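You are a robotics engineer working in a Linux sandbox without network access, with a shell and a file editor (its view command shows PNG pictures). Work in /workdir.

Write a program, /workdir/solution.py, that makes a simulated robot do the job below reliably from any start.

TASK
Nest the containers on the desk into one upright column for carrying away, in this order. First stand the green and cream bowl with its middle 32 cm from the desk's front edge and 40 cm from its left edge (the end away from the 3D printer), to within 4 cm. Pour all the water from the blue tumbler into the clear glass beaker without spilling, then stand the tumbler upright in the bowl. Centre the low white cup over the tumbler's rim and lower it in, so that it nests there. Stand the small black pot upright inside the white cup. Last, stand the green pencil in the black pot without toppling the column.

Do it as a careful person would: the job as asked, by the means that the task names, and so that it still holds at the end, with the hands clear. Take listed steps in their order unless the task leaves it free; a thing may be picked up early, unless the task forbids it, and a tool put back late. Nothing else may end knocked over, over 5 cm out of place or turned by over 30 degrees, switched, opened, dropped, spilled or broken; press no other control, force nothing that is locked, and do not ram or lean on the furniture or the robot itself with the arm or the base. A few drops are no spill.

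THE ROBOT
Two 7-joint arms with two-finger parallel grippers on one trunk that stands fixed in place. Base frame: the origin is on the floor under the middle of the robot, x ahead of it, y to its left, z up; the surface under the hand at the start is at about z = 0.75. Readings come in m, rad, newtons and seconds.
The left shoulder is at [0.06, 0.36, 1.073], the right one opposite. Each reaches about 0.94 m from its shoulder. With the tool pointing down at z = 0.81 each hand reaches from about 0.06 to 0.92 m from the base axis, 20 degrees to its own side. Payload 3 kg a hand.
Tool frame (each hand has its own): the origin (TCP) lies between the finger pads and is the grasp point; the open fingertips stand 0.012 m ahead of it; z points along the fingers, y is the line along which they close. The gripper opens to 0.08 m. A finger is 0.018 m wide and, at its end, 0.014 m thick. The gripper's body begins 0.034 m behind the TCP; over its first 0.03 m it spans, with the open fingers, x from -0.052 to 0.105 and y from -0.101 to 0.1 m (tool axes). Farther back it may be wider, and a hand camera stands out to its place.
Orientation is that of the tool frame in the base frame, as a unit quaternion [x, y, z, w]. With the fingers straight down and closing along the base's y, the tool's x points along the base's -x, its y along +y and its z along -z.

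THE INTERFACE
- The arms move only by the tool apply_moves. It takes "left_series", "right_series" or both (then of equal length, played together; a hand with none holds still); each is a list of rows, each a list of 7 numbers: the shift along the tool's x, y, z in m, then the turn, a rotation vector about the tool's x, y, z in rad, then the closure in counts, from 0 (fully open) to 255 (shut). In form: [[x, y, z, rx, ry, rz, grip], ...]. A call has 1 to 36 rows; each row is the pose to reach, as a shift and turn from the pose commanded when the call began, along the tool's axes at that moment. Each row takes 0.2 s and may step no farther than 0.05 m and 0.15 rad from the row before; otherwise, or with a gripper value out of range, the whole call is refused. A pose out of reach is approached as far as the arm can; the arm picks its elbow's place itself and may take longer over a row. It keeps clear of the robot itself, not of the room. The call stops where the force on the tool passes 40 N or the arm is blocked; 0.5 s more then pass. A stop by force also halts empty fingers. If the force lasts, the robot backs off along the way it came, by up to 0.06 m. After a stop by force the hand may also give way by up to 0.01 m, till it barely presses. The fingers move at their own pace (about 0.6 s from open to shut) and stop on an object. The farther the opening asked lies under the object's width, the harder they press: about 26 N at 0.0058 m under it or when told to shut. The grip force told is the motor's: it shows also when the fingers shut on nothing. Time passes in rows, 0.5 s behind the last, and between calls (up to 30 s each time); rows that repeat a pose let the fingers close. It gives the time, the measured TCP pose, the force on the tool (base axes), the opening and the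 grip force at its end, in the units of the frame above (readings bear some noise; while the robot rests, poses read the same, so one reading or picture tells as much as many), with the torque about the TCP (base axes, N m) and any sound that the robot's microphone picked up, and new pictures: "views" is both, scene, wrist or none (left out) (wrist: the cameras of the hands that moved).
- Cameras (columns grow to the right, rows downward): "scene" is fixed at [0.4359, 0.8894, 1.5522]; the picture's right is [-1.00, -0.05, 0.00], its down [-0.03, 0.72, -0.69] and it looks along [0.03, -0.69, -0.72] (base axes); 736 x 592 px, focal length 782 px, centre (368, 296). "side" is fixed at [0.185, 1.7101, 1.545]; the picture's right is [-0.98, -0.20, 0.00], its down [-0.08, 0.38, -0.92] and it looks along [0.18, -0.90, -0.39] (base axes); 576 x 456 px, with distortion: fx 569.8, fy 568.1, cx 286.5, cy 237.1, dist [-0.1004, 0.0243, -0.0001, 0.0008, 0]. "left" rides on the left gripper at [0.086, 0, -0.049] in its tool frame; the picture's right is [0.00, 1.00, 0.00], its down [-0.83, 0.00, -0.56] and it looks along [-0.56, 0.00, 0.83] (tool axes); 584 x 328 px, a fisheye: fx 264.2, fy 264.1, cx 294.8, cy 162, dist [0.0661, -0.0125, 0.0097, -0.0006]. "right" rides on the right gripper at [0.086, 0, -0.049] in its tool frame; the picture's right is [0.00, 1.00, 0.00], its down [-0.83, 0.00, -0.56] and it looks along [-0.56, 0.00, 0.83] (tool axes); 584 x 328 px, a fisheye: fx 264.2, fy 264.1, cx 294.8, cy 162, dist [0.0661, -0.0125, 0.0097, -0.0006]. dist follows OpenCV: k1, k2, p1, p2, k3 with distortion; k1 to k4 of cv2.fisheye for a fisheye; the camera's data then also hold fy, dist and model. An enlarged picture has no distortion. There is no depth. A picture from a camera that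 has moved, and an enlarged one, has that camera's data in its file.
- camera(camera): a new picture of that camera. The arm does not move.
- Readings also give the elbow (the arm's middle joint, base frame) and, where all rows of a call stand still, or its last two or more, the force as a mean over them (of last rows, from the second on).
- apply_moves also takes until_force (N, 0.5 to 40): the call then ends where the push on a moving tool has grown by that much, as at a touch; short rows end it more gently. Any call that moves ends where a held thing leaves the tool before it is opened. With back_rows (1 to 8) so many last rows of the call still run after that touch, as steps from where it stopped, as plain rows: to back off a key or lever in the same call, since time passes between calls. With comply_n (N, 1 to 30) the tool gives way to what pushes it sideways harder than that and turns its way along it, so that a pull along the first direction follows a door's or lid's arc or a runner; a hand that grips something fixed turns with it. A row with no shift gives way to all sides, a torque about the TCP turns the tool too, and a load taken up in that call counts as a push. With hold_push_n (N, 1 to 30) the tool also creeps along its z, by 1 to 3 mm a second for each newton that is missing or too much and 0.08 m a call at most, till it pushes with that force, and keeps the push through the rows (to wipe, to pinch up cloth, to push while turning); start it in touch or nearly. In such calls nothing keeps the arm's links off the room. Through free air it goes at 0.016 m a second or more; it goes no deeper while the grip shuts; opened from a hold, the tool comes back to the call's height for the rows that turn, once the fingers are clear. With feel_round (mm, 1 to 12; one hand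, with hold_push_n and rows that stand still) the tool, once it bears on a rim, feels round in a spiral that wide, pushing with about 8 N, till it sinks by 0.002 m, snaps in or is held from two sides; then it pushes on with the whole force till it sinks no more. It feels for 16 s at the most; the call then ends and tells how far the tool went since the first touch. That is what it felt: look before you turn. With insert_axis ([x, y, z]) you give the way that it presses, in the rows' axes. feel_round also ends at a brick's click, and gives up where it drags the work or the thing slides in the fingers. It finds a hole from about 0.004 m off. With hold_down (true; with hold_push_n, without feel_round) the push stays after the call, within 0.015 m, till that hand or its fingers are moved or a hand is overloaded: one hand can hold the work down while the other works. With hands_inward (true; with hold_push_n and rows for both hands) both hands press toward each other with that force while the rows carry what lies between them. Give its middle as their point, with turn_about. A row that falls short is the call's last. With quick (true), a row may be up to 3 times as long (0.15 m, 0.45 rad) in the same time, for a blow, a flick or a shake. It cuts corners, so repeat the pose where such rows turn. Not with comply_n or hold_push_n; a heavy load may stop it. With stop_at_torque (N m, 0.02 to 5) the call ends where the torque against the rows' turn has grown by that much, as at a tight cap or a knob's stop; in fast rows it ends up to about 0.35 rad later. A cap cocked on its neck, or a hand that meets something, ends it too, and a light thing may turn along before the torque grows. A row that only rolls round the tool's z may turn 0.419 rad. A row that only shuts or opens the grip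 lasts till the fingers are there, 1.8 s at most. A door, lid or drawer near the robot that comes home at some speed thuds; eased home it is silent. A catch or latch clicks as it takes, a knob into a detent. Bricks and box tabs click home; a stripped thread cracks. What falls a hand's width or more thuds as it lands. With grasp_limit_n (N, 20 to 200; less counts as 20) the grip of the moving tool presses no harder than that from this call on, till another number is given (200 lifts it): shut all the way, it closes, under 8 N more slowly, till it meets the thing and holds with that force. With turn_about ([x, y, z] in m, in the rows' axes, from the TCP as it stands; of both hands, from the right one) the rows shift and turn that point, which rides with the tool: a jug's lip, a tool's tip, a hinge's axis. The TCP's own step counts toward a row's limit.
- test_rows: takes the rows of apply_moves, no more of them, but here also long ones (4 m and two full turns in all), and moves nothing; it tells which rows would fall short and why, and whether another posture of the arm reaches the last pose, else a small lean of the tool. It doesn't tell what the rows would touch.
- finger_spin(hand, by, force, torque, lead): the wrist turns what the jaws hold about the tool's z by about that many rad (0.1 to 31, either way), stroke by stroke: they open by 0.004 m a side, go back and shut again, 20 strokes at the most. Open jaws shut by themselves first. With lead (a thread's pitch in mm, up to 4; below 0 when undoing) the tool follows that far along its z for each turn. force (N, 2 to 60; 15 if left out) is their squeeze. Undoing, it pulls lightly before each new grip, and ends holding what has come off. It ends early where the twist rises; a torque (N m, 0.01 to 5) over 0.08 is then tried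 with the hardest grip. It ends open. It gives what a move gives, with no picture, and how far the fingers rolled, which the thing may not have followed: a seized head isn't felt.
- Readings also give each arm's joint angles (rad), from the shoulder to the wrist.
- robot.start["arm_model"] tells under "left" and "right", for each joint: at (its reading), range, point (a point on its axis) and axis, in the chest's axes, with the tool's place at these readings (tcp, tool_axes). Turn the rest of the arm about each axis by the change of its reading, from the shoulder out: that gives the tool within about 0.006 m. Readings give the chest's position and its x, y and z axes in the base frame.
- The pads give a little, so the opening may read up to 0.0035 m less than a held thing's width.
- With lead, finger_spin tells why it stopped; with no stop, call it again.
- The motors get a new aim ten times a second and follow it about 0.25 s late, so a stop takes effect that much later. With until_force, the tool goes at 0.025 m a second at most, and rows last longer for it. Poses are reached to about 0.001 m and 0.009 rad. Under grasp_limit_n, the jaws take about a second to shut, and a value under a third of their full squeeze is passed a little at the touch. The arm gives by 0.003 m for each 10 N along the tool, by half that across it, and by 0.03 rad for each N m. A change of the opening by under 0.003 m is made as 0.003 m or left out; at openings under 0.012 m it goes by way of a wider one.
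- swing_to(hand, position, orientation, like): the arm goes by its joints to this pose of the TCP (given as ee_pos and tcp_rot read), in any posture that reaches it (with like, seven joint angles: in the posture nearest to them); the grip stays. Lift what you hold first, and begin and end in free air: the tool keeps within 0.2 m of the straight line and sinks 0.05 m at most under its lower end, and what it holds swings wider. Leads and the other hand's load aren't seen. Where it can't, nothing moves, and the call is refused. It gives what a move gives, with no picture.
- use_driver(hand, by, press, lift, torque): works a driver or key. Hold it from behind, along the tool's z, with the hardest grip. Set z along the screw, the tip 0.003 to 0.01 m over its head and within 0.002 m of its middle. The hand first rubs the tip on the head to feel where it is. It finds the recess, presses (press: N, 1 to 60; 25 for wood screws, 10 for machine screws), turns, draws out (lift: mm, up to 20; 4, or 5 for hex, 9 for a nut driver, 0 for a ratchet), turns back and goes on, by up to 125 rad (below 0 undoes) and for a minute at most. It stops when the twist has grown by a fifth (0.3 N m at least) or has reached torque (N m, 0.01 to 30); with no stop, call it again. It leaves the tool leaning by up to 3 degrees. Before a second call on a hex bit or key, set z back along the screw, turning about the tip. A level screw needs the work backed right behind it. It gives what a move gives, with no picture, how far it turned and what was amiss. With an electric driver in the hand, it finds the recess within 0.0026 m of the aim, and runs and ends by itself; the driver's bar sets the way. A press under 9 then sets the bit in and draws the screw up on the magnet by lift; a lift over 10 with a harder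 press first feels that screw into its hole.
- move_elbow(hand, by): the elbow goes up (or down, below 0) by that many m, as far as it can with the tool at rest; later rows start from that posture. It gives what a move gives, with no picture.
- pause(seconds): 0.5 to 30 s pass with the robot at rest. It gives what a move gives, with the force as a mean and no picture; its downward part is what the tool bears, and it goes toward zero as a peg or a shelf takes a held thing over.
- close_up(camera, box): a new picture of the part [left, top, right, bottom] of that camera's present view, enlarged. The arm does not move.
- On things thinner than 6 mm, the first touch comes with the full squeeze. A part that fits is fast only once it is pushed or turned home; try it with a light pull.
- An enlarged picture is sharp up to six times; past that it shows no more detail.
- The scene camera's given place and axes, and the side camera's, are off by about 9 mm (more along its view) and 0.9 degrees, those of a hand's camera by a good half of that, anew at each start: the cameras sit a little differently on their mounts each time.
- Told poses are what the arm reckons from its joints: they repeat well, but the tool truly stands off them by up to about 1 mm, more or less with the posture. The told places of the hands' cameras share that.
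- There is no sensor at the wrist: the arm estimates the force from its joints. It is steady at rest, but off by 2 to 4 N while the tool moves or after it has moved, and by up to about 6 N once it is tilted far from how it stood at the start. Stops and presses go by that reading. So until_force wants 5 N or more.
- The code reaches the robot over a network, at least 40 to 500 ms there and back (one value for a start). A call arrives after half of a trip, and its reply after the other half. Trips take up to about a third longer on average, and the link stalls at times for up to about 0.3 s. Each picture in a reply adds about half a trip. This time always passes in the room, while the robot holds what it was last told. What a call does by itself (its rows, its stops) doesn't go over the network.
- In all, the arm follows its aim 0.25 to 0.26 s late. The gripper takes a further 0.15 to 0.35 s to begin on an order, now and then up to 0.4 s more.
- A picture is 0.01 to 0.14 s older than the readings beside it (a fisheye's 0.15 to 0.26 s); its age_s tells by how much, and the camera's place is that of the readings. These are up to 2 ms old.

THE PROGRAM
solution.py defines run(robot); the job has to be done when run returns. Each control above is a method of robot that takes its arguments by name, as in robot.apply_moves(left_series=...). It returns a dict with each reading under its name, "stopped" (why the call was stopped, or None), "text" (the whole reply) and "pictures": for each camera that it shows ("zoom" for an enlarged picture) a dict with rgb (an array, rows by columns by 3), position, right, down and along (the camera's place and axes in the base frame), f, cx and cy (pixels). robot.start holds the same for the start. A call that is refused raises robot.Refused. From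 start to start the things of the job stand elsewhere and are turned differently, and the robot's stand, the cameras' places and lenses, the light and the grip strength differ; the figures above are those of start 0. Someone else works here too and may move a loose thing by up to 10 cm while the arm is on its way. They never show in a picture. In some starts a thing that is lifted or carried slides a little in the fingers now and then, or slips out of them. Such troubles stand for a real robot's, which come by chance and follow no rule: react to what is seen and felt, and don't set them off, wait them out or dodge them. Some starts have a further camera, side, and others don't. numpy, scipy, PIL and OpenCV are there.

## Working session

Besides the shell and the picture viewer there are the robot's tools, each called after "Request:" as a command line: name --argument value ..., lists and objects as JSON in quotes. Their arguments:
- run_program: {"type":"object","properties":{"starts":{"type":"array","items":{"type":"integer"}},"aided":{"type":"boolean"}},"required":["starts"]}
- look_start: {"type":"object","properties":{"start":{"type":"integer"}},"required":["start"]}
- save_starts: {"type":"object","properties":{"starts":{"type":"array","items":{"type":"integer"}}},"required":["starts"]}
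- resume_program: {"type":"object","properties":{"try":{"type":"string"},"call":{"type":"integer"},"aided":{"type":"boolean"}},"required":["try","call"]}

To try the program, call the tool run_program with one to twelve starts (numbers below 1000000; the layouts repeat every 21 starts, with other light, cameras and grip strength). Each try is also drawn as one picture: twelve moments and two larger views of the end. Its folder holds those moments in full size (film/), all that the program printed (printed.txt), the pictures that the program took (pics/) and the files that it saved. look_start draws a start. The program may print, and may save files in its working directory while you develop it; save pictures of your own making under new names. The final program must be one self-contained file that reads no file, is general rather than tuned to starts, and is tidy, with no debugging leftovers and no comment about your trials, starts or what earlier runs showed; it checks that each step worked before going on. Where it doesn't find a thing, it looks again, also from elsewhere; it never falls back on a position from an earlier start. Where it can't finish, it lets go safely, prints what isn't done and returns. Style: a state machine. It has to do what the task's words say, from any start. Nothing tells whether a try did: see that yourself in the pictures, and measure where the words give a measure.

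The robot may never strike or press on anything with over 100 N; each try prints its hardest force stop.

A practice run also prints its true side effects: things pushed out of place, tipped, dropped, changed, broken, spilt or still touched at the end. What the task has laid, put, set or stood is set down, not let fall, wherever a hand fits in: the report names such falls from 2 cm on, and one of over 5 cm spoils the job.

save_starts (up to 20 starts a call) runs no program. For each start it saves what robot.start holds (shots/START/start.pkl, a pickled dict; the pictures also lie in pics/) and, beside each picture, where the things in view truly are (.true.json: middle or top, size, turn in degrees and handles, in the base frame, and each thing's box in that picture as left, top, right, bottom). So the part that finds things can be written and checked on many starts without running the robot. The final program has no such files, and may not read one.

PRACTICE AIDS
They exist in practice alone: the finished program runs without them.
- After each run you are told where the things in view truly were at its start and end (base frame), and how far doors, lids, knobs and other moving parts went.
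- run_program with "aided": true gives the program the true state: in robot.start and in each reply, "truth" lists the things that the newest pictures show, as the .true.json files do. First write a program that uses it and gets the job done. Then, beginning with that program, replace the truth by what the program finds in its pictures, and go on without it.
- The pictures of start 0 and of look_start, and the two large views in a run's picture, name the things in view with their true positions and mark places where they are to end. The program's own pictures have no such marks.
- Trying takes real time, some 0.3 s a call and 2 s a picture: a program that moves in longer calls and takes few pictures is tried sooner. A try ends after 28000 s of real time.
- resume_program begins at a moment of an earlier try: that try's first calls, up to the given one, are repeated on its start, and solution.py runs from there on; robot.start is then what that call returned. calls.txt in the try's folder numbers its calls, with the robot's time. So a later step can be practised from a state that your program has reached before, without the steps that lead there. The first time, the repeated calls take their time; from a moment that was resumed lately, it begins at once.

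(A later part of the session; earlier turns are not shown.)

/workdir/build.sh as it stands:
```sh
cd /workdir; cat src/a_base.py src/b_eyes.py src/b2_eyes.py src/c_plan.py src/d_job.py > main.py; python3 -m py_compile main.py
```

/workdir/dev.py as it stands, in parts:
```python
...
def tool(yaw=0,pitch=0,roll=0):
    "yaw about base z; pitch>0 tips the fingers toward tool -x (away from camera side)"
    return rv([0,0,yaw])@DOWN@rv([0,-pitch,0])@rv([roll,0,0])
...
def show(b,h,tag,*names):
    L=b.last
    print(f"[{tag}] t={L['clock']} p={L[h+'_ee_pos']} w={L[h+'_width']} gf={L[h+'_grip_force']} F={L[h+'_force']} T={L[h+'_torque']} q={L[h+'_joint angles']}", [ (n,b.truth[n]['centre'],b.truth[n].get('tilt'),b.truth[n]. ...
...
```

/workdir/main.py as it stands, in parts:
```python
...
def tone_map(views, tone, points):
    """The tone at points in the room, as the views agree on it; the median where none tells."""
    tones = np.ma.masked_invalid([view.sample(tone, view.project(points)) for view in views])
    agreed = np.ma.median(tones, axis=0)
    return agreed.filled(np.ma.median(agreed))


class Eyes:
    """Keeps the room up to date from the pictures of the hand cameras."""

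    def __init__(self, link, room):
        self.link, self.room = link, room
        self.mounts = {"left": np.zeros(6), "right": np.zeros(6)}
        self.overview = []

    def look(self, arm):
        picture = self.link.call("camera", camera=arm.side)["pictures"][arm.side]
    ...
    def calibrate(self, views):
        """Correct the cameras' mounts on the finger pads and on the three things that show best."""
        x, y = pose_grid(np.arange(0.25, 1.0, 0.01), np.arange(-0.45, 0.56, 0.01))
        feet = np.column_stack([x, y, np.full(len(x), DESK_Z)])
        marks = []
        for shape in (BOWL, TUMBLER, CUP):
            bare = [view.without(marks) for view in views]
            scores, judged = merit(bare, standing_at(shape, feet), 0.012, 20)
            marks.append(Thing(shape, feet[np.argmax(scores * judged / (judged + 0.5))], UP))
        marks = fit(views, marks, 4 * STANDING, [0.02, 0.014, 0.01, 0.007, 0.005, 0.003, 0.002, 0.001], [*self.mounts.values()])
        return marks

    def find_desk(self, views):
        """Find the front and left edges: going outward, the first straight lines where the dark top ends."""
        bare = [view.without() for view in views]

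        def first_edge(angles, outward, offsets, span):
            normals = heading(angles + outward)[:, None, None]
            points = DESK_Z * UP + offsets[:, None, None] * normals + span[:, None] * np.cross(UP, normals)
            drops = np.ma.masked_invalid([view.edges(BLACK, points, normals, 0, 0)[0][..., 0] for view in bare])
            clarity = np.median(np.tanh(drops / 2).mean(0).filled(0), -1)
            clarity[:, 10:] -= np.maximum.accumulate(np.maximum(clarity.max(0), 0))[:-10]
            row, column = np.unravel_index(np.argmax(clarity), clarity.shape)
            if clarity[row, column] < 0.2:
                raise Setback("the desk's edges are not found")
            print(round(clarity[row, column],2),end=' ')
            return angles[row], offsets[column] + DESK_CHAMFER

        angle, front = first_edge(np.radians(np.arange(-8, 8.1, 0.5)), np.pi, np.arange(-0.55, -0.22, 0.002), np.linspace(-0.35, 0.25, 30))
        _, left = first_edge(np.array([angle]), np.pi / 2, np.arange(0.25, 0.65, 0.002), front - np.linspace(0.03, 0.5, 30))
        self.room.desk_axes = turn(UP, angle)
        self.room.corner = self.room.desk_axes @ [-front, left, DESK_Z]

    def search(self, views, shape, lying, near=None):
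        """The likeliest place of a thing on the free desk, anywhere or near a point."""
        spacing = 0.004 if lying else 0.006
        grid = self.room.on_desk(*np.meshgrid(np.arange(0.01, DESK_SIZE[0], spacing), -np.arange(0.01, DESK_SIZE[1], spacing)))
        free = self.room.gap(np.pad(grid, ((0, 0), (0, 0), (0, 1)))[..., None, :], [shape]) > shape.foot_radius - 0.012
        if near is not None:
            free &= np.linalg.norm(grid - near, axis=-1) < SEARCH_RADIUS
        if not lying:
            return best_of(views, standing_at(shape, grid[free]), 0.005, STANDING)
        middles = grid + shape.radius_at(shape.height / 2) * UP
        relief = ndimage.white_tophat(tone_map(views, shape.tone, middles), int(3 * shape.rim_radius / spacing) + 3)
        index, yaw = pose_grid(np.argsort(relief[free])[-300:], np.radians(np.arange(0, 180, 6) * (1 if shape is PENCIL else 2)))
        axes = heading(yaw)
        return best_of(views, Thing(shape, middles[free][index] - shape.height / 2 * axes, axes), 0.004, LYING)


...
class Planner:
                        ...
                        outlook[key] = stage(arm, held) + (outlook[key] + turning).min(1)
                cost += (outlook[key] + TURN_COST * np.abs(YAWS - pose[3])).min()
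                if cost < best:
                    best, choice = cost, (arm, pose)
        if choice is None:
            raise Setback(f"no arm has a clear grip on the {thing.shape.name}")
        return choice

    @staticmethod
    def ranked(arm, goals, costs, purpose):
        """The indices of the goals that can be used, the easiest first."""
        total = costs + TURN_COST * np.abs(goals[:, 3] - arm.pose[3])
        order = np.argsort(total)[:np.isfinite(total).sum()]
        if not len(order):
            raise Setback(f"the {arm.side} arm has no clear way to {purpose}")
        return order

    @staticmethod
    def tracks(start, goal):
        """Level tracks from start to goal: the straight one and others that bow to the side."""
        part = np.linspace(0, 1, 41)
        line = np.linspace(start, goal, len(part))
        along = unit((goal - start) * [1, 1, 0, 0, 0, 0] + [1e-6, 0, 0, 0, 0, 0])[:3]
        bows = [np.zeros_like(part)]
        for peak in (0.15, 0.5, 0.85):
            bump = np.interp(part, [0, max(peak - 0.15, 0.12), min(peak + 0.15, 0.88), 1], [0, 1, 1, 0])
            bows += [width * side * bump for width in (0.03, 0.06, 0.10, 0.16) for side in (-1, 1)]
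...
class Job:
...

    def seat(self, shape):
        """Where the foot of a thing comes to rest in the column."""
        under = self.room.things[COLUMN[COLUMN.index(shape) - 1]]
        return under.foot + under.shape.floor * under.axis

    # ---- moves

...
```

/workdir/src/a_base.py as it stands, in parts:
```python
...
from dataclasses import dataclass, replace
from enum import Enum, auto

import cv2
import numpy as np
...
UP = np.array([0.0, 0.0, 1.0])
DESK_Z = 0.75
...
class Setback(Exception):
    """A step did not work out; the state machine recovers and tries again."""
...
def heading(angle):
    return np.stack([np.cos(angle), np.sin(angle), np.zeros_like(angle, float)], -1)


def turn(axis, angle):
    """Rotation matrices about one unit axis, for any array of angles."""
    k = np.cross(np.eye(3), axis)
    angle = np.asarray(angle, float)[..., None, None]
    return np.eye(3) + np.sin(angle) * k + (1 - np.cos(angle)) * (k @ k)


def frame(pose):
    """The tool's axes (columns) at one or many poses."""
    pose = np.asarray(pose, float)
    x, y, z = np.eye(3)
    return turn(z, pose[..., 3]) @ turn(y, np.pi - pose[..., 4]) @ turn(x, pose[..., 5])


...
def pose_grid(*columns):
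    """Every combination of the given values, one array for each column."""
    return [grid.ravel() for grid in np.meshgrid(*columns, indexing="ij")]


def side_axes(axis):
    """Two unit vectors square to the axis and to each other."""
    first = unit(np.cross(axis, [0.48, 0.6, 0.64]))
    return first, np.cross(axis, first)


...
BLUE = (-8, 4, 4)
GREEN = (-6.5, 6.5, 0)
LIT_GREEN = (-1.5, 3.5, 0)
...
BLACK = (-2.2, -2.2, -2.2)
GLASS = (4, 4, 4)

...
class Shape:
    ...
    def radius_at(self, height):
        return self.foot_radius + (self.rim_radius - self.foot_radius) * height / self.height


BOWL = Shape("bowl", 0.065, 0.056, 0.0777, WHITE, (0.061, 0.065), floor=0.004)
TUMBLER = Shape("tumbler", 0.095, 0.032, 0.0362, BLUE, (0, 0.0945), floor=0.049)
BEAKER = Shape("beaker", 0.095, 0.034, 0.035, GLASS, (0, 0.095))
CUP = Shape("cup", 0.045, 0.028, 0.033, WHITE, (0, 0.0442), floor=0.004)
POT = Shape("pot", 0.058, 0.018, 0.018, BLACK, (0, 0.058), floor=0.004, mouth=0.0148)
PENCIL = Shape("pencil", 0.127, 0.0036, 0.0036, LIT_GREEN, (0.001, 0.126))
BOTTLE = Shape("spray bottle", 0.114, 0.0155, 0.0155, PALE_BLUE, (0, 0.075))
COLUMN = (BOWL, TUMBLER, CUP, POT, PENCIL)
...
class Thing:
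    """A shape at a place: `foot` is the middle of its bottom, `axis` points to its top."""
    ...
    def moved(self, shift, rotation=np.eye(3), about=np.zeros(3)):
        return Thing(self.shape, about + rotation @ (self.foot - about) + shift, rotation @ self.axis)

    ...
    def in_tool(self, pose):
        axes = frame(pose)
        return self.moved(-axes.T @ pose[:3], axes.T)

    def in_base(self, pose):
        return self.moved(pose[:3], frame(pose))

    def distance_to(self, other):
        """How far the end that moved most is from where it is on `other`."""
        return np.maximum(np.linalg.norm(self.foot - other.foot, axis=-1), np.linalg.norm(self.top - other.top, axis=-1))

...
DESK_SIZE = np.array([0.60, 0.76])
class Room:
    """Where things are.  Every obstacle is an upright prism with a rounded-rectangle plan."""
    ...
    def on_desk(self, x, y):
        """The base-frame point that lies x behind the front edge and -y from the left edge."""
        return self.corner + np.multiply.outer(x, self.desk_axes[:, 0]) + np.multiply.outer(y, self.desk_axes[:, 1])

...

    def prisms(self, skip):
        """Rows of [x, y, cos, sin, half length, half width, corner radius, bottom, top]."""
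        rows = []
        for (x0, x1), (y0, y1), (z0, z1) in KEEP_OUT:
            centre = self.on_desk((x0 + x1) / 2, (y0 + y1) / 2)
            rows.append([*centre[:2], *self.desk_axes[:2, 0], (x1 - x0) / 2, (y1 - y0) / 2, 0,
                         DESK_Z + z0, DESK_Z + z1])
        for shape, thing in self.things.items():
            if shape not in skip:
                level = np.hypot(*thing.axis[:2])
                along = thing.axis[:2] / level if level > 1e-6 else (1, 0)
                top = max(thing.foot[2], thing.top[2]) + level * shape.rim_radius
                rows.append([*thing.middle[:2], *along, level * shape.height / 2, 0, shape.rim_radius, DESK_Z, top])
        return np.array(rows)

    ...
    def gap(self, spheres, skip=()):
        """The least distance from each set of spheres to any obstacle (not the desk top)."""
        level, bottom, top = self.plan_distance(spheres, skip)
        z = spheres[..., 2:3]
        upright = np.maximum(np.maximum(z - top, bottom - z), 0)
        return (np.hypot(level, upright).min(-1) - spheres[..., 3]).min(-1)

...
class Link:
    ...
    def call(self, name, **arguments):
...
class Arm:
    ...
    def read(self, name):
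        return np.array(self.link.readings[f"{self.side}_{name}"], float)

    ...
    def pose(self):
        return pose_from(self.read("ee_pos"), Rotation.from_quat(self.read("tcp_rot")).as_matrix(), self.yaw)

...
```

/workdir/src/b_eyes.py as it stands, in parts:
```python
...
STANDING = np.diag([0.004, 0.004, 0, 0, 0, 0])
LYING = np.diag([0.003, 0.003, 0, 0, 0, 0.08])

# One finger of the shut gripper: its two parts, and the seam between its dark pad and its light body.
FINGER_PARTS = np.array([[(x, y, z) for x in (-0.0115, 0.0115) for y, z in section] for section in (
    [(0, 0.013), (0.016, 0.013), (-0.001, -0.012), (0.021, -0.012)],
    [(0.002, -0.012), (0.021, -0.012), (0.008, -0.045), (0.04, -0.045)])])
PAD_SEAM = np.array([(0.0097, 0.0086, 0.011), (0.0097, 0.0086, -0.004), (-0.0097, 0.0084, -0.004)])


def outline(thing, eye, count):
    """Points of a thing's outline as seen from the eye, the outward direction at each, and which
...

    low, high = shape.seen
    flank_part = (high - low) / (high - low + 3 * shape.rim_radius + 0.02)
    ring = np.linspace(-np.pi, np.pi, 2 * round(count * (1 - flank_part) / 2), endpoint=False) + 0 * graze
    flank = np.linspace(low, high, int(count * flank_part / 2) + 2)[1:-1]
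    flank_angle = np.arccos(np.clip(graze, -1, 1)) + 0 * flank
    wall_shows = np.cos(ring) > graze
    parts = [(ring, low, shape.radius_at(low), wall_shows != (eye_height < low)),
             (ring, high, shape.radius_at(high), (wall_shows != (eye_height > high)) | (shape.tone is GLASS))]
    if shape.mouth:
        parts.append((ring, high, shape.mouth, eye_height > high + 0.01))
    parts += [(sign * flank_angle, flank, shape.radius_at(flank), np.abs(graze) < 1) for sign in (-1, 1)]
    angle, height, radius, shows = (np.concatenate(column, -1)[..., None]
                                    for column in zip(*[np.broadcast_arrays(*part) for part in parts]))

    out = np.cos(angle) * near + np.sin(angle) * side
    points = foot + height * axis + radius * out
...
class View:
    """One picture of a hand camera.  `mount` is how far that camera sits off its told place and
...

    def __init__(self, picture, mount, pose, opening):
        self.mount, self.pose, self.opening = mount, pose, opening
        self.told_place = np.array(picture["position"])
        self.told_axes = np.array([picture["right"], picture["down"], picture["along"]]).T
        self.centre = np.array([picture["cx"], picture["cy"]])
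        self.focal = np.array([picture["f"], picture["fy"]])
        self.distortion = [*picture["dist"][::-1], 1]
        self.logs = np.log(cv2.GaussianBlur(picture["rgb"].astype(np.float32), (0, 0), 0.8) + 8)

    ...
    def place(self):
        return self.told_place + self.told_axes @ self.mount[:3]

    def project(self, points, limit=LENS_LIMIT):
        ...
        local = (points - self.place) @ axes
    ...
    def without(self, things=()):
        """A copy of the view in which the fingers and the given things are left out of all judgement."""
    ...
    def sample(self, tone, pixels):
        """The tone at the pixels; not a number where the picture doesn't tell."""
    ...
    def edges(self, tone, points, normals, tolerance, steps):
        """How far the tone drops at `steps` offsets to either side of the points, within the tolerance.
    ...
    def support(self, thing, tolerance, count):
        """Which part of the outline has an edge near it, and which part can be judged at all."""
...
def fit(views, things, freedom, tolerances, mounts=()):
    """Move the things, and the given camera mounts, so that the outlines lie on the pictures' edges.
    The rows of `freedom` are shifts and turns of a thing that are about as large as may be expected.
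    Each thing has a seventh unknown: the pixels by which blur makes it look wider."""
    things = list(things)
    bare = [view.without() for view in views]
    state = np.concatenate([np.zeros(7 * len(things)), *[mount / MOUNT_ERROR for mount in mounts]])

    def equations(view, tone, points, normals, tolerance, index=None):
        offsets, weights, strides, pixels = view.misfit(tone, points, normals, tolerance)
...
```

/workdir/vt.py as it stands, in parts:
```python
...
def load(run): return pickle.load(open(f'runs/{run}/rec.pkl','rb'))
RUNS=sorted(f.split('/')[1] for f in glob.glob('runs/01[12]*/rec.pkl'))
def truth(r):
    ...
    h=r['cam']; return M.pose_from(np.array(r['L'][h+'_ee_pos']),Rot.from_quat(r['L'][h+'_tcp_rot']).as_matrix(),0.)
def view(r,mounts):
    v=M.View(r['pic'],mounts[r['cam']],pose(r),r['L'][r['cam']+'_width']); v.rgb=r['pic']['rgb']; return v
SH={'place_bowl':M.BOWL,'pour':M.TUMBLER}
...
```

```bash
cd /workdir && python3 - <<'E'
s=open('src/a_base.py').read()
s=s.replace("GLASS = (4, 4, 4)","GLASS = (2.7, 2.7, 2.7)").replace("GLASS, (0, 0.095))","GLASS, (0, 0.095), mouth=0.033)").replace("GREEN = (-6.5, 6.5, 0)","GREEN = (-3, 6, -3)")
open('src/a_base.py','w').write(s)
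s=open('src/b_eyes.py').read()
s=s.replace("(wall_shows != (eye_height > high)) | (shape.tone is GLASS))]","wall_shows != (eye_height > high))]")
s=s.replace('''    def __init__(self, picture, mount, pose, opening):
        self.mount, self.pose, self.opening = mount, pose, opening
''','''    def __init__(self, picture, mount, pose, opening, held):
        self.mount, self.pose, self.opening = mount, pose, opening
        self.held = [held.in_base(pose)] if held else []
''')
s=s.replace('''LYING = np.diag([0.003, 0.003, 0, 0, 0, 0.08])
''','''LYING = np.diag([0.003, 0.003, 0, 0, 0, 0.08])
NESTED = np.diag([0.004, 0.004, 0.002, 0.02, 0.02, 0])
LEANING = np.diag([0.004, 0.004, 0.001, 0.06, 0.06, 0.06])
DESK_CHAMFER = 0.003
SEARCH_RADIUS = 0.14
DOUBTFUL, LIKELY, CLEAR = 0.3, 0.48, 0.66

# What shows of things that stand in the column, where that is not the whole of them.
IN_COLUMN = {CUP: replace(CUP, seen=(0.0432, 0.0442)), PENCIL: replace(PENCIL, tone=GREEN, seen=(0.068, 0.116))}
''')
open('src/b_eyes.py','w').write(s)
s=open('vt.py').read()
s=s.replace("r['L'][r['cam']+'_width']); v.rgb","r['L'][r['cam']+'_width'],held(r)); v.rgb")
s=s.replace("def view(","""def held(r):
    if r['cam'] in r['held']:
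        n,f,a=r['held'][r['cam']]; return M.Thing([s for s in M.COLUMN if s.name==n][0],f,a)
def view(""")
open('vt.py','w').write(s)
E
cat > src/b2_eyes.py <<'E'


def merit(views, thing, tolerance=0.0015, count=60):
    """How well the pictures bear a thing out, from 0 to 1.  Little of it in view counts for little."""
    found, judged = sum(view.support(thing, tolerance, count) for view in views)
    return found / np.maximum(judged, 0.3)


def in_view(views, thing):
    """How many whole outlines of a thing the pictures could show."""
    return sum(view.support(thing, 0.0015, 60)[1] for view in views)


def refit(views, thing, freedom, tolerance=0.004):
    return fit(views, [thing], freedom, [1.5 * tolerance, tolerance, 0.002, 0.001])[0]


def best_of(views, candidates, tolerance, freedom):
    """The candidate that suits the pictures best, once the likeliest few have been fitted."""
    found, judged = sum(view.support(candidates, tolerance, 24) for view in views)
    scores = found / (judged + 0.3)
    finds = []
    for _ in range(4):
        index = np.argmax(scores)
        guess = Thing(candidates.shape, candidates.foot[index], candidates.axis[index])
        finds.append(refit(views, guess, freedom, tolerance))
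        scores[candidates.distance_to(guess) < 3 * tolerance] = -1
    return max(finds, key=lambda thing: merit(views, thing) * min(1, 0.5 + in_view(views, thing)))


def standing_at(shape, feet):
    return Thing(shape, feet, np.broadcast_to(UP, feet.shape))


def tone_map(views, tone, points):
    """The tone at points in the room, as the views agree on it; the median where none tells."""
    agreed = np.ma.median(np.ma.masked_invalid([view.sample(tone, view.project(points)) for view in views]), axis=0)
    return agreed.filled(np.nan_to_num(np.ma.median(agreed)))


class Eyes:
    """Keeps the room up to date from the pictures of the hand cameras."""

    def __init__(self, link, room):
        self.link, self.room = link, room
        self.mounts = {"left": np.zeros(6), "right": np.zeros(6)}
        self.overview = []

    def look(self, arm):
        picture = self.link.call("camera", camera=arm.side)["pictures"][arm.side]
        return View(picture, self.mounts[arm.side], arm.pose, arm.width, arm.held)

    def screened(self, views, shape, in_column=False):
        """The views without the things that could hide a thing, or be taken for it."""
        others = [thing for other, thing in self.room.things.items()
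                  if other is not shape and not (in_column and other in self.room.stacked)]
        return [view.without(others + view.held) for view in views]

    # ---- the whole desk

    def calibrate(self, views):
        """Correct the cameras' mounts on the finger pads and on the three things that show best."""
        feet = np.column_stack(pose_grid(np.arange(0.25, 1.0, 0.01), np.arange(-0.45, 0.56, 0.01), DESK_Z))
        marks = []
        for shape in (BOWL, TUMBLER, CUP):
            found, judged = sum(view.without(marks).support(standing_at(shape, feet), 0.012, 20) for view in views)
            marks.append(Thing(shape, feet[np.argmax(found / (judged + 0.5))], UP))
        for mount in self.mounts.values():
            mount[:] = 0
        marks = fit(views, marks, 4 * STANDING, [0.02, 0.014, 0.01, 0.007, 0.005, 0.003, 0.002, 0.001], [*self.mounts.values()])
        marks = [mark for mark in marks if merit([view.without() for view in views], mark) > CLEAR]
        if len(marks) < 2:
            raise Setback("too little is seen to calibrate the cameras")
        self.room.things = {mark.shape: mark for mark in marks}

    def find_desk(self, views):
        """Find the front and left edges: going outward, the first straight lines where the dark top ends."""
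        views = [view.without() for view in views]

        def first_edge(angles, outward, offsets, span):
            normals = heading(angles + outward)[:, None, None]
            points = DESK_Z * UP + offsets[:, None, None] * normals + span[:, None] * np.cross(UP, normals)
            drops = np.ma.masked_invalid([view.edges(BLACK, points, normals, 0, 0)[0][..., 0] for view in views])
            clarity = np.median(np.tanh(drops / 2).mean(0).filled(0), -1)
            clarity[:, 10:] -= np.maximum.accumulate(np.maximum(clarity.max(0), 0))[:-10]
            row, column = np.unravel_index(np.argmax(clarity), clarity.shape)
            if clarity[row, column] < 0.2:
                raise Setback("the desk's edges are not found")
            return angles[row], offsets[column] + DESK_CHAMFER

        angle, front = first_edge(np.radians(np.arange(-8, 8.1, 0.5)), np.pi,
                                  np.arange(-0.55, -0.22, 0.002), np.linspace(-0.35, 0.25, 30))
        _, left = first_edge(np.array([angle]), np.pi / 2, np.arange(0.25, 0.65, 0.002), front - np.linspace(0.03, 0.5, 30))
        self.room.desk_axes = turn(UP, angle)
        self.room.corner = self.room.desk_axes @ [-front, left, DESK_Z]

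    def survey(self, views):
        """Find everything afresh.  What is not found is left out of the room."""
        room = self.room
        if room.corner is None:
            self.calibrate(views)
            self.find_desk(views)
        self.overview = views
        for shape in COLUMN + (BOTTLE, BEAKER):
            if shape in room.things and not self.confirm(views, shape):
                del room.things[shape]
        room.stacked = list(takewhile(room.things.get, room.stacked))
        for shape in (BOWL, TUMBLER, CUP, BOTTLE, PENCIL, POT, BEAKER):
            if shape not in room.things:
                self.seek(views, shape)

    def is_bare(self, feet, radius):
        """Whether nothing flat and light lies within the radius of each point."""
        around = radius * np.multiply.outer([0, 0.6, 1.2], heading(np.linspace(0, 2 * np.pi, 12))).reshape(-1, 3)
        tone = tone_map([view.without(self.room.things.values()) for view in self.overview], GLASS, feet[:, None] + around)
        return tone.max(1) < np.median(tone) + 6

    # ---- things on the desk

    def search(self, views, shape, lying, near):
        """The likeliest place of a thing on the free desk, anywhere or near a point."""
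        spacing = 0.004 if lying else 0.006
        grid = self.room.on_desk(*np.meshgrid(np.arange(0.01, DESK_SIZE[0], spacing), -np.arange(0.01, DESK_SIZE[1], spacing)))
        free = self.room.gap(as_spheres(grid), [shape]) > shape.foot_radius - 0.012
        if near is not None:
            free &= np.linalg.norm((grid - near)[..., :2], axis=-1) < SEARCH_RADIUS
        if not lying:
            return best_of(views, standing_at(shape, grid[free]), 0.005, STANDING)
        middles = grid + shape.radius_at(shape.height / 2) * UP
        relief = ndimage.white_tophat(tone_map(views, shape.tone, middles), int(3 * shape.rim_radius / spacing) + 3)
        index, yaw = pose_grid(np.argsort(relief[free])[-300:], np.linspace(0, np.pi if shape is PENCIL else 2 * np.pi, 30))
        axes = heading(yaw)
        return best_of(views, Thing(shape, middles[free][index] - shape.height / 2 * axes, axes), 0.004, LYING)

    def seek(self, views, shape, near=None, least=LIKELY):
        """Look for a thing, standing or fallen, and note it in the room.  Tells whether it is found."""
        views = self.screened(views, shape)
        finds = [self.search(views, shape, shape is PENCIL, near)]
        if shape in (TUMBLER, CUP, POT) and merit(views, finds[0]) < CLEAR:
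            finds.append(self.search(views, shape, True, near))
        best = max(finds, key=lambda thing: merit(views, thing))
        if merit(views, best) > least:
            self.room.things[shape] = best
        return self.room.things.get(shape) is best

    def confirm(self, views, shape):
        """Whether a thing is where the room has it, as far as the views tell.  Corrects its place."""
        if shape in self.room.stacked[1:]:
            return self.seek_in_column(views, shape)
        known = self.room.things[shape]
        screened = self.screened(views, shape, shape in self.room.stacked)
        if in_view(screened, known) < 0.3:
            return True
        fitted = refit(screened, known, STANDING if known.upright else LYING)
        score = merit(screened, fitted)
        if score > LIKELY:
            self.room.things[shape] = fitted
        return score > CLEAR or self.seek(views, shape, known.middle, max(score + 0.15, LIKELY)) or score > DOUBTFUL

    def refresh(self, view, focus):
        """Find the thing in focus anew, and follow any other loose thing that has plainly been moved."""
        if not self.confirm([view], focus):
            raise Setback(f"the {focus.name} is not where it was")
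        for shape, thing in list(self.room.things.items()):
            if shape is not focus and shape not in self.room.stacked:
                screened = self.screened([view], shape)
                if in_view(screened, thing) > 0.8 and merit(screened, thing, 0.004) < DOUBTFUL:
                    self.seek([view], shape, thing.middle, 0.8)

    # ---- things in the column and in the hand

    def seek_in_column(self, views, shape):
        """Look for a thing on its seat in the column, and note it in the room.  Tells whether it rests there."""
        seat, shown = self.room.seat(shape), IN_COLUMN.get(shape, shape)
        views = self.screened(views, shape, in_column=True)
        if shape is PENCIL:
            lean, yaw, back = pose_grid(np.radians(np.arange(0, 33, 4)), np.radians(np.arange(0, 360, 8)), [0.0, 0.006, 0.012])
            axes = np.sin(lean)[:, None] * heading(yaw) + np.outer(np.cos(lean), UP)
            found = best_of(views, Thing(shown, seat + 0.002 * UP - back[:, None] * heading(yaw), axes), 0.003, LEANING)
        else:
            across = np.linspace(-0.009, 0.009, 7)
            feet = seat + np.column_stack(pose_grid(across, across, [0, 0.004, 0.008] if shape is CUP else 0))
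            found = best_of(views, standing_at(shown, feet), 0.003, NESTED)
        if merit(views, found) < LIKELY:
            return False
        self.room.things[shape] = replace(found, shape=shape)
        return True

    def held_thing(self, view, arm):
        """How the held thing lies in the tool.  It can slide between the pads and swing about them."""
        before, axes = view.held[0], frame(view.pose)
        views = [view.without()]
        x, z, swing = pose_grid(*[np.linspace(-0.024, 0.024, 13)] * 2, np.radians(np.arange(-30, 31, 5)))
        turns = turn(axes[:, 1], swing)
        feet = view.pose[:3] + turns @ (before.foot - view.pose[:3]) + np.outer(x, axes[:, 0]) + np.outer(z, axes[:, 2])
        freedom = np.zeros((6, 6))
        freedom[:3, :3] = np.diag([0.003, 0.001, 0.003]) @ axes.T
        freedom[3] = 0.03 * np.append(np.cross(axes[:, 1], before.middle - view.pose[:3]), axes[:, 1])
        near = refit(views, before, freedom)
        far = best_of(views, Thing(before.shape, feet, turns @ before.axis), 0.003, freedom)
        self.dbg = (before, near, far, merit(views, before), merit(views, near), merit(views, far), in_view(views, before))
        return near.in_tool(view.pose)
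E
python3 - <<'E'
s=open('/workdir/src/a_base.py').read()
s=s.replace("from enum import Enum, auto\n","from enum import Enum, auto\nfrom itertools import takewhile\n")
s=s.replace('''def side_axes(axis):''','''def as_spheres(points):
    """Each point as a set of one sphere of no size."""
    return np.concatenate([points, np.zeros_like(points[..., :1])], -1)[..., None, :]


def side_axes(axis):''')
s=s.replace('''    def prisms(self, skip):''','''    def seat(self, shape):
        """Where the foot of a thing comes to rest in the column."""
        under = self.things[COLUMN[COLUMN.index(shape) - 1]]
        return under.foot + under.shape.floor * under.axis

    def prisms(self, skip):''')
open('/workdir/src/a_base.py','w').write(s)
E
sh build.sh
cat > t13.py <<'E'
from vt import *
import collections
ref=pickle.load(open('ref.pkl','rb')); res=collections.defaultdict(list)
for run in RUNS[4:]:
    rec=load(run); E=M.Eyes(None,M.Room())
    for r in rec[6:]:
        if not r['held'] or 'check_grip' not in r['stack']: continue
        v=view(r,ref[run]); E.held_thing(v,None); b,n,f,mb,mn,mf,iv=E.dbg
        res[b.shape.name,r['stack'][1]].append(f"({n.distance_to(b)*1000:.0f},{f.distance_to(b)*1000:.0f}|{mb:.2f},{mn:.2f},{mf:.2f}|{iv:.1f})")
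for k in sorted(res): print(k,' '.join(res[k]))
E
python3 t13.py
```

```text
('bowl', 'put') (1,31|0.39,0.37,0.39|0.4) (2,1|1.00,0.98,1.00|0.5) (3,2|0.99,0.99,0.98|0.4) (1,30|0.53,0.51,0.52|0.5) (2,29|0.38,0.36,0.58|0.4) (2,4|0.58,0.59,0.61|0.5) (1,2|0.50,0.59,0.58|0.5) (1,1|0.77,0.77,0.77|0.5)
('bowl', 'take') (0,23|0.00,0.00,0.48|0.4) (2,6|0.54,0.66,0.66|0.5) (2,4|0.66,0.67,0.68|0.4) (1,2|0.79,0.82,0.81|0.5) (4,39|0.07,0.36,0.56|0.4) (2,7|0.46,0.52,0.56|0.5) (2,25|0.32,0.41,0.59|0.5) (3,34|0.29,0.52,0.60|0.5)
('cup', 'put') (2,8|0.59,0.63,0.72|0.7) (2,2|0.99,1.00,1.00|0.6) (2,2|1.00,1.00,1.00|0.6) (1,3|0.91,0.91,0.91|0.6) (2,20|0.63,0.68,0.61|0.7) (2,4|0.78,0.75,0.77|0.8) (1,6|0.64,0.60,0.60|0.7) (2,3|0.71,0.71,0.76|0.7) (2,6|0.95,0.95,0.95|0.7)
('cup', 'take') (2,2|0.98,0.98,0.98|0.7) (1,1|0.94,0.94,0.91|0.6) (2,2|1.00,1.00,1.00|0.5) (1,1|0.97,0.95,0.95|0.6) (2,4|1.00,1.00,1.00|0.7) (3,3|0.91,0.91,0.91|0.7) (1,3|1.00,1.00,1.00|0.7) (2,3|1.00,1.00,1.00|0.7) (1,3|1.00,1.00,1.00|0.7)
('pencil', 'put') (1,62|0.67,0.61,1.00|0.2) (1,66|0.50,0.61,1.00|0.1) (1,43|0.89,0.89,0.79|0.3) (2,47|0.33,0.37,0.60|0.5) (2,34|0.34,0.35,0.37|0.6) (1,32|0.38,0.39,0.40|0.6) (2,35|0.48,0.47,0.55|0.5) (1,34|0.22,0.26,0.38|0.6)
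('pencil', 'take') (1,64|0.61,0.61,0.92|0.2) (2,63|0.52,0.61,0.96|0.2) (1,37|0.89,0.89,0.85|0.3) (1,34|1.00,1.00,1.00|0.5) (1,41|0.96,0.98,0.96|0.6) (2,21|0.97,1.00,1.00|0.6) (1,37|1.00,1.00,0.87|0.5) (3,25|0.95,1.00,0.97|0.6)
('pot', 'put') (1,10|0.99,0.99,0.94|0.7) (2,11|0.97,0.97,0.96|0.7) (2,6|0.94,0.95,1.00|0.7) (1,23|1.00,1.00,0.85|0.6) (2,5|1.00,1.00,1.00|0.7) (2,12|0.98,0.99,0.95|0.7) (2,3|0.96,1.00,1.00|0.7) (2,10|1.00,1.00,1.00|0.7)
('pot', 'take') (1,4|0.96,0.97,0.97|0.7) (2,4|0.93,0.96,0.95|0.7) (2,25|1.00,0.99,0.88|0.7) (2,18|0.99,0.99,0.91|0.6) (2,4|0.93,0.93,0.94|0.7) (2,5|0.72,0.77,0.76|0.7) (2,5|0.87,0.94,0.93|0.7) (1,2|0.98,0.98,0.98|0.7)
('tumbler', 'pour') (2,19|1.00,1.00,0.97|0.3) (1,17|1.00,1.00,1.00|0.4) (1,9|1.00,1.00,1.00|0.6) (1,12|1.00,1.00,1.00|0.6) (1,11|1.00,1.00,1.00|0.6) (1,6|1.00,1.00,1.00|0.6) (0,13|1.00,1.00,1.00|0.4) (2,12|1.00,1.00,1.00|0.3) (1,2|1.00,1.00,1.00|0.6) (1,1|1.00,1.00,1.00|0.6) (1,17|1.00,1.00,1.00|0.3) (0,16|1.00,1.00,1.00|0.4) (1,14|1.00,1.00,0.99|0.4) (1,15|1.00,1.00,1.00|0.4) (1,6|1.00,1.00,1.00|0.6) (1,6|1.00,1.00,1.00|0.6)
('tumbler', 'put') (2,17|1.00,1.00,1.00|0.4) (2,4|0.88,0.92,0.93|0.6) (0,18|0.84,0.85,0.83|0.6) (0,14|1.00,1.00,1.00|0.3) (2,18|0.99,0.99,1.00|0.6) (1,22|1.00,1.00,0.94|0.3) (1,15|1.00,1.00,1.00|0.3) (1,11|0.84,0.86,0.95|0.6)
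('tumbler', 'take') (1,15|1.00,1.00,1.00|0.3) (1,4|1.00,1.00,1.00|0.6) (1,17|1.00,1.00,1.00|0.6) (1,15|1.00,1.00,1.00|0.3) (1,1|1.00,1.00,1.00|0.6) (1,16|1.00,1.00,1.00|0.4) (1,24|1.00,1.00,0.91|0.4) (1,2|1.00,1.00,1.00|0.6)
```

```bash
cd /workdir && python3 - <<'E'
s=open('src/b2_eyes.py').read()
a=s.index('    def held_thing')
s=s[:a]+'''    @staticmethod
    def held_thing(view):
        """How a held container lies in the tool, where it can slide between the pads."""
        before, axes = view.held[0], frame(view.pose)
        views, freedom = [view.without()], np.zeros((6, 6))
        freedom[:3, :3] = np.diag([0.003, 0.001, 0.003]) @ axes.T
        shifts = np.column_stack(pose_grid(SLIDES, 0, SLIDES)) @ axes.T
        near = refit(views, before, freedom)
        far = best_of(views, Thing(before.shape, before.foot + shifts, before.axis + 0 * shifts), 0.002, freedom)
        return (far if merit(views, far) > max(merit(views, near) + 0.15, LIKELY) else near).in_tool(view.pose)
'''
open('src/b2_eyes.py','w').write(s)
s=open('src/b_eyes.py').read()
s=s.replace("SEARCH_RADIUS = 0.14\n","SEARCH_RADIUS = 0.14\nSLIDES = np.linspace(-0.027, 0.027, 19)\n")
open('src/b_eyes.py','w').write(s)
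E
sh build.sh
cat > t13.py <<'E'
from vt import *
import collections
ref=pickle.load(open('ref.pkl','rb')); res=collections.defaultdict(list)
for run in RUNS[4:]:
    rec=load(run)
    for r in rec[6:]:
        if not r['held'] or 'check_grip' not in r['stack']: continue
        v=view(r,ref[run]); b=v.held[0]
        if b.shape in (M.BOWL,M.PENCIL): continue
        o=[]
        for d in (0,.006,.016):
            v.held=[b.moved(d*M.UP)]; o.append(f"{M.Eyes.held_thing(v).in_base(v.pose).distance_to(b)*1000:.0f}")
        res[b.shape.name,r['stack'][1]].append(','.join(o))
for k in sorted(res): print(k,' '.join(res[k]))
res=collections.defaultdict(list)
for run in RUNS[4:]:
    rec=load(run)
    for r in rec[6:]:
        k=len(r['stacked'])
        if k==0 or 'take' in r['stack'] or 'pour' in r['stack']: continue
        v=view(r,ref[run]); T=truth(r); kind='held' if r['held'] else 'final' if 'inspect' in r['stack'] else 'after'
        for j in range(0,min(k+1,5)):
            sh=M.COLUMN[j]
            if r['held'] and j==k: continue
            room=M.Room(); room.things={s:t for s,t in T.items() if not(v.held and s is v.held[0].shape)}; room.stacked=list(M.COLUMN[:k]); E=M.Eyes(None,room)
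            if k==5: room.things.pop(M.PENCIL)
            if j==0: ok=E.confirm([v],sh)
            else:
                L=M.LIKELY; M.LIKELY=-1; E.seek_in_column([v],sh); M.LIKELY=L
            f=room.things[sh]; sc=E.screened([v],sh,True); shown=M.replace(f,shape=M.IN_COLUMN.get(sh,sh))
            e=(f.middle-np.array(r['truth'][[n for n,x in shim.NAMES.items() if getattr(M,x) is sh][0]]['centre']))*1000
            res[k,kind,j,sh.name].append(f"({np.hypot(*e[:2]):.0f},{e[2]:.0f}|{M.merit(sc,shown):.2f},{M.in_view(sc,shown):.1f})" if j<k else f"no:{M.merit(sc,shown):.2f}")
for k in sorted(res): print(k,' '.join(res[k]))
E
python3 t13.py
```

```text
('cup', 'put') 2,2,15 2,2,1 2,2,2 1,2,1 2,0,1 2,3,2 1,2,4 1,2,1 2,2,2
('cup', 'take') 2,2,1 1,2,9 1,2,1 0,1,1 2,2,1 3,3,3 1,2,3 1,2,1 1,1,1
('pot', 'put') 1,2,3 2,3,3 2,1,4 2,1,4 2,1,4 2,2,5 2,2,5 1,2,1
('pot', 'take') 1,1,1 1,1,1 1,4,4 2,1,4 2,2,2 2,5,4 2,4,3 1,1,1
('tumbler', 'pour') 2,5,6 1,4,4 2,8,16 2,7,15 2,7,15 1,6,14 0,4,16 2,4,16 2,6,17 2,6,17 1,4,15 0,4,4 1,4,1 1,4,6 2,8,17 2,7,16
('tumbler', 'put') 2,5,6 1,6,15 0,5,14 0,5,16 1,6,17 1,5,8 1,4,16 1,6,15
('tumbler', 'take') 1,4,8 2,7,15 2,7,15 1,4,16 2,6,17 1,4,4 1,4,2 2,7,16Traceback (most recent call last):
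  File "/workdir/t13.py", line 27, in <module>
    if j==0: ok=E.confirm([v],sh)
                ~~~~~~~~~^^^^^^^^
  File "/workdir/main.py", line 814, in confirm
    return score > CLEAR or self.seek(views, shape, known.middle, max(score + 0.15, LIKELY)) or score > DOUBTFUL
                            ~~~~~~~~~^^^^^^^^^^^^^^^^^^^^^^^^^^^^^^^^^^^^^^^^^^^^^^^^^^^^^^^
  File "/workdir/main.py", line 794, in seek
    finds = [self.search(views, shape, shape is PENCIL, near)]
             ~~~~~~~~~~~^^^^^^^^^^^^^^^^^^^^^^^^^^^^^^^^^^^^^
  File "/workdir/main.py", line 779, in search
    grid = self.room.on_desk(*np.meshgrid(np.arange(0.01, DESK_SIZE[0], spacing), -np.arange(0.01, DESK_SIZE[1], spacing)))
  File "/workdir/main.py", line 221, in on_desk
    return self.corner + np.multiply.outer(x, self.desk_axes[:, 0]) + np.multiply.outer(y, self.desk_axes[:, 1])
           ~~~~~~~~~~~~^~~~~~~~~~~~~~~~~~~~~~~~~~~~~~~~~~~~~~~~~~~~
TypeError: unsupported operand type(s) for +: 'NoneType' and 'float'
```

```bash
cd /workdir && python3 - <<'E'
s=open('src/b2_eyes.py').read()
s=s.replace('''def in_view(views, thing):''','''def evidence(views, thing, tolerance=0.0015, count=60):
    """By how much the edges that are there outweigh those that are missing."""
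    found, judged = sum(view.support(thing, tolerance, count) for view in views)
    return found - 0.5 * judged


def in_view(views, thing):''')
s=s.replace('''    found, judged = sum(view.support(candidates, tolerance, 24) for view in views)
    scores = found / (judged + 0.3)
''','''    scores = evidence(views, candidates, tolerance, 24)
''').replace("< 3 * tolerance] = -1","< 3 * tolerance] = -np.inf").replace("key=lambda thing: merit(views, thing) * min(1, 0.5 + in_view(views, thing)))","key=lambda thing: evidence(views, thing))")
s=s.replace("(far if merit(views, far) > max(merit(views, near) + 0.15, LIKELY) else near)","(far if evidence(views, far) > max(evidence(views, near), 0) + 0.04 else near)")
open('src/b2_eyes.py','w').write(s)
s=open('t13.py').read()
s=s.replace("room=M.Room(); ","room=M.Room(); room.corner=np.array(r['truth']['black desk top_top']['top'])+[-.3,.38,0]; ")
open('t13.py','w').write(s)
E
sh build.sh; python3 t13.py
```

```text
('cup', 'put') 2,2,8 2,2,1 2,2,2 1,2,3 2,0,1 2,2,2 12,2,1 1,2,1 2,2,2
('cup', 'take') 2,2,1 1,2,1 1,2,1 0,1,1 2,2,1 3,3,3 1,2,3 1,2,1 1,1,1
('pot', 'put') 1,4,3 2,3,3 2,4,4 2,1,4 2,1,4 2,5,5 2,2,5 1,2,1
('pot', 'take') 1,1,1 1,2,1 1,1,4 2,1,4 2,2,2 2,5,4 2,4,3 1,4,2
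('tumbler', 'pour') 2,5,6 1,4,4 2,8,16 2,7,15 2,7,15 1,6,14 0,4,5 2,4,5 2,6,2 2,1,2 1,4,3 0,4,4 1,4,1 1,4,6 2,8,17 2,7,16
('tumbler', 'put') 2,5,6 1,6,15 0,5,14 0,5,16 1,6,2 1,5,8 1,4,6 1,6,15
('tumbler', 'take') 1,4,8 2,7,15 2,7,15 1,4,7 2,6,6 1,5,4 1,4,2 2,7,16
(1, 'held', 0, 'bowl') (1,0|1.00,0.4) (1,0|1.00,0.6) (0,0|1.00,0.6) (0,0|1.00,0.5) (1,0|1.00,0.5) (1,0|1.00,0.4) (1,0|1.00,0.4) (0,0|1.00,0.5)
(2, 'after', 0, 'bowl') (1,0|1.00,0.8) (1,0|1.00,1.0) (0,0|1.00,1.0) (1,0|1.00,0.8) (1,0|1.00,0.9) (1,0|1.00,0.8) (1,0|1.00,0.8) (0,0|1.00,0.9)
(2, 'after', 1, 'tumbler') (0,-0|1.00,1.0) (2,0|1.00,1.0) (1,0|0.92,1.0) (1,0|1.00,1.0) (1,1|1.00,1.0) (1,0|1.00,1.0) (0,0|1.00,1.0) (1,1|1.00,1.0)
(2, 'after', 2, 'cup') no:0.78 no:0.68 no:0.74 no:0.85 no:0.78 no:0.80 no:0.68 no:0.81
(2, 'held', 0, 'bowl') (0,0|1.00,0.6) (0,0|1.00,0.7) (1,0|1.00,0.8) (1,0|1.00,0.6) (0,0|1.00,0.6) (0,0|1.00,0.8) (0,0|1.00,0.6) (0,0|1.00,0.8)
(2, 'held', 1, 'tumbler') (0,-1|0.48,0.7) (1,-0|0.59,0.7) (7,0|0.59,0.7) (2,-1|0.56,0.7) (10,1|0.63,0.7) (1,-1|0.54,0.7) (10,0|0.57,0.7) (1,-1|0.59,0.7)
(3, 'after', 0, 'bowl') (0,0|1.00,0.8) (0,0|1.00,1.0) (2,0|1.00,1.0) (1,0|1.00,0.7) (0,0|1.00,0.8) (0,0|1.00,1.0) (0,0|1.00,0.8) (0,0|1.00,1.0)
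(3, 'after', 1, 'tumbler') (1,0|0.43,1.0) (1,0|0.73,1.0) (1,1|0.52,1.0) (2,-1|0.66,0.9) (2,0|0.46,1.0) (1,-1|0.48,1.0) (1,-0|0.65,1.0) (1,-0|0.71,1.0)
(3, 'after', 2, 'cup') (1,0|0.78,1.0) (0,-1|1.00,1.0) (2,-5|0.93,1.0) (2,-1|1.00,0.9) (1,0|0.88,1.0) (2,-4|1.00,1.0) (0,0|0.99,1.0) (2,3|1.00,1.0)
(3, 'after', 3, 'pot') no:0.39 no:0.66 no:0.45 no:0.38 no:0.39 no:0.37 no:0.41 no:0.54
(3, 'held', 0, 'bowl') (0,0|1.00,0.8) (0,0|1.00,0.7) (0,0|1.00,0.8) (1,0|1.00,0.8) (0,0|1.00,0.7) (0,0|1.00,0.7) (1,0|1.00,0.8) (1,0|1.00,0.6)
(3, 'held', 1, 'tumbler') (1,-0|0.47,0.8) (1,-0|0.58,0.8) (1,-0|0.47,0.8) (1,-1|0.66,0.8) (0,-0|0.49,0.8) (10,1|0.48,0.8) (1,-1|0.63,0.8) (1,-0|0.56,0.8)
(3, 'held', 2, 'cup') (2,1|0.94,0.7) (1,-0|0.99,0.7) (0,1|0.86,0.7) (1,-1|1.00,0.7) (3,1|0.83,0.7) (0,0|0.91,0.7) (0,-0|0.97,0.7) (2,0|0.98,0.7)
(4, 'after', 0, 'bowl') (0,0|1.00,1.0) (1,0|1.00,0.8) (0,0|1.00,1.0) (1,0|1.00,0.9) (1,0|1.00,0.8) (1,0|1.00,0.8) (0,0|1.00,1.0) (1,0|1.00,0.7)
(4, 'after', 1, 'tumbler') (0,0|0.41,1.0) (2,0|0.63,1.0) (1,0|0.42,1.0) (1,-1|0.72,1.0) (1,0|0.41,1.0) (0,0|0.51,1.0) (1,-0|0.71,1.0) (1,-1|0.70,0.9)
(4, 'after', 2, 'cup') (1,1|0.69,1.0) (5,5|0.78,1.0) (1,1|0.53,1.0) (0,0|0.96,1.0) (1,0|0.62,1.0) (1,2|0.65,1.0) (0,0|0.87,1.0) (4,9|0.74,1.0)
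(4, 'after', 3, 'pot') (5,-0|0.92,1.0) (5,-0|0.85,1.0) (3,-1|0.90,1.0) (6,1|0.84,1.0) (4,-1|0.78,1.0) (2,1|0.75,1.0) (3,-0|0.97,1.0) (6,-0|0.87,1.0)
(4, 'after', 4, 'pencil') no:0.02 no:0.16 no:0.23 no:0.00 no:0.00 no:0.00 no:0.00 no:0.14
(4, 'held', 0, 'bowl') (0,0|0.00,0.0) (0,0|0.00,0.0) (0,0|0.39,0.1) (0,0|0.00,0.0) (0,0|0.00,0.0) (0,0|0.00,0.0) (0,0|0.00,0.0) (0,0|0.06,0.1)
(4, 'held', 1, 'tumbler') (12,0|0.00,0.0) (13,0|0.00,0.0) (12,0|0.00,0.0) (4,-1|0.45,0.2) (12,0|0.00,0.0) (9,-1|0.29,0.2) (10,1|0.00,0.0) (4,-1|0.41,0.2)
(4, 'held', 2, 'cup') (13,-8|0.00,0.0) (13,0|0.00,0.0) (13,-7|0.00,0.0) (10,-1|0.79,0.3) (11,-8|0.00,0.0) (13,-5|0.00,0.0) (13,0|0.00,0.0) (13,0|0.00,0.0)
(4, 'held', 3, 'pot') (4,0|0.04,0.0) (12,1|0.00,0.0) (14,1|0.00,0.0) (7,1|0.81,0.5) (2,-1|0.53,0.2) (6,0|0.96,0.3) (3,-1|0.57,0.2) (1,-1|1.00,0.3)
(5, 'after', 0, 'bowl') (1,0|1.00,0.4) (1,0|1.00,0.4) (0,0|0.97,0.5) (1,0|0.66,0.6) (3,0|0.50,0.4) (0,0|0.55,0.5) (2,0|0.71,0.5) (1,0|0.63,0.5)
(5, 'after', 1, 'tumbler') (13,-1|0.22,0.4) (1,1|0.67,0.4) (1,-0|0.31,0.5) (4,-0|0.78,0.4) (8,1|0.40,0.4) (4,-0|0.59,0.3) (3,-0|0.81,0.4) (1,1|0.84,0.3)
(5, 'after', 2, 'cup') (1,2|0.77,0.6) (1,4|0.94,0.6) (2,-5|0.61,0.7) (7,0|0.70,0.8) (1,1|0.82,0.9) (5,2|0.93,0.8) (9,4|0.87,0.9) (1,0|0.90,0.9)
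(5, 'after', 3, 'pot') (6,-0|0.85,0.9) (3,-0|0.79,0.8) (4,0|0.81,0.8) (7,-1|0.54,0.6) (7,-2|0.86,0.8) (3,-0|0.82,0.4) (13,1|0.80,0.6) (2,0|0.82,0.5)
(5, 'after', 4, 'pencil') (6,5|0.58,1.0) (6,4|0.99,1.0) (25,5|0.96,1.0) (12,2|0.90,1.0) (37,3|0.58,1.0) (5,0|1.00,0.3) (7,1|0.99,0.8) (15,1|1.00,0.5)
(5, 'final', 0, 'bowl') (1,0|0.94,1.0) (0,0|0.99,1.0) (2,0|0.95,1.0) (0,0|1.00,0.9) (2,0|0.96,1.0) (0,0|0.98,1.0) (0,0|0.98,1.0) (1,0|0.99,1.0)
(5, 'final', 1, 'tumbler') (8,-0|0.49,1.0) (7,-0|0.57,1.0) (13,1|0.47,1.0) (5,-1|0.57,0.9) (2,0|0.30,1.0) (2,-1|0.31,1.0) (1,-1|0.49,1.0) (2,-1|0.48,1.0)
(5, 'final', 2, 'cup') (1,1|0.61,1.0) (2,1|0.54,1.0) (1,1|0.69,1.0) (4,4|0.44,0.9) (2,1|0.53,1.0) (5,4|0.32,1.0) (4,9|0.33,1.0) (4,4|0.50,1.0)
(5, 'final', 3, 'pot') (2,-1|0.65,1.0) (3,-2|0.73,1.0) (3,-0|0.71,1.0) (5,0|0.70,0.8) (1,-0|0.76,1.0) (2,-0|0.74,1.0) (1,-1|0.77,1.0) (16,1|0.57,1.0)
(5, 'final', 4, 'pencil') (15,-2|0.96,1.0) (16,2|0.94,1.0) (29,0|0.94,1.0) (22,-2|1.00,0.7) (27,0|0.96,1.0) (20,1|0.96,1.0) (4,0|0.86,1.0) (6,-5|0.95,1.0)
```

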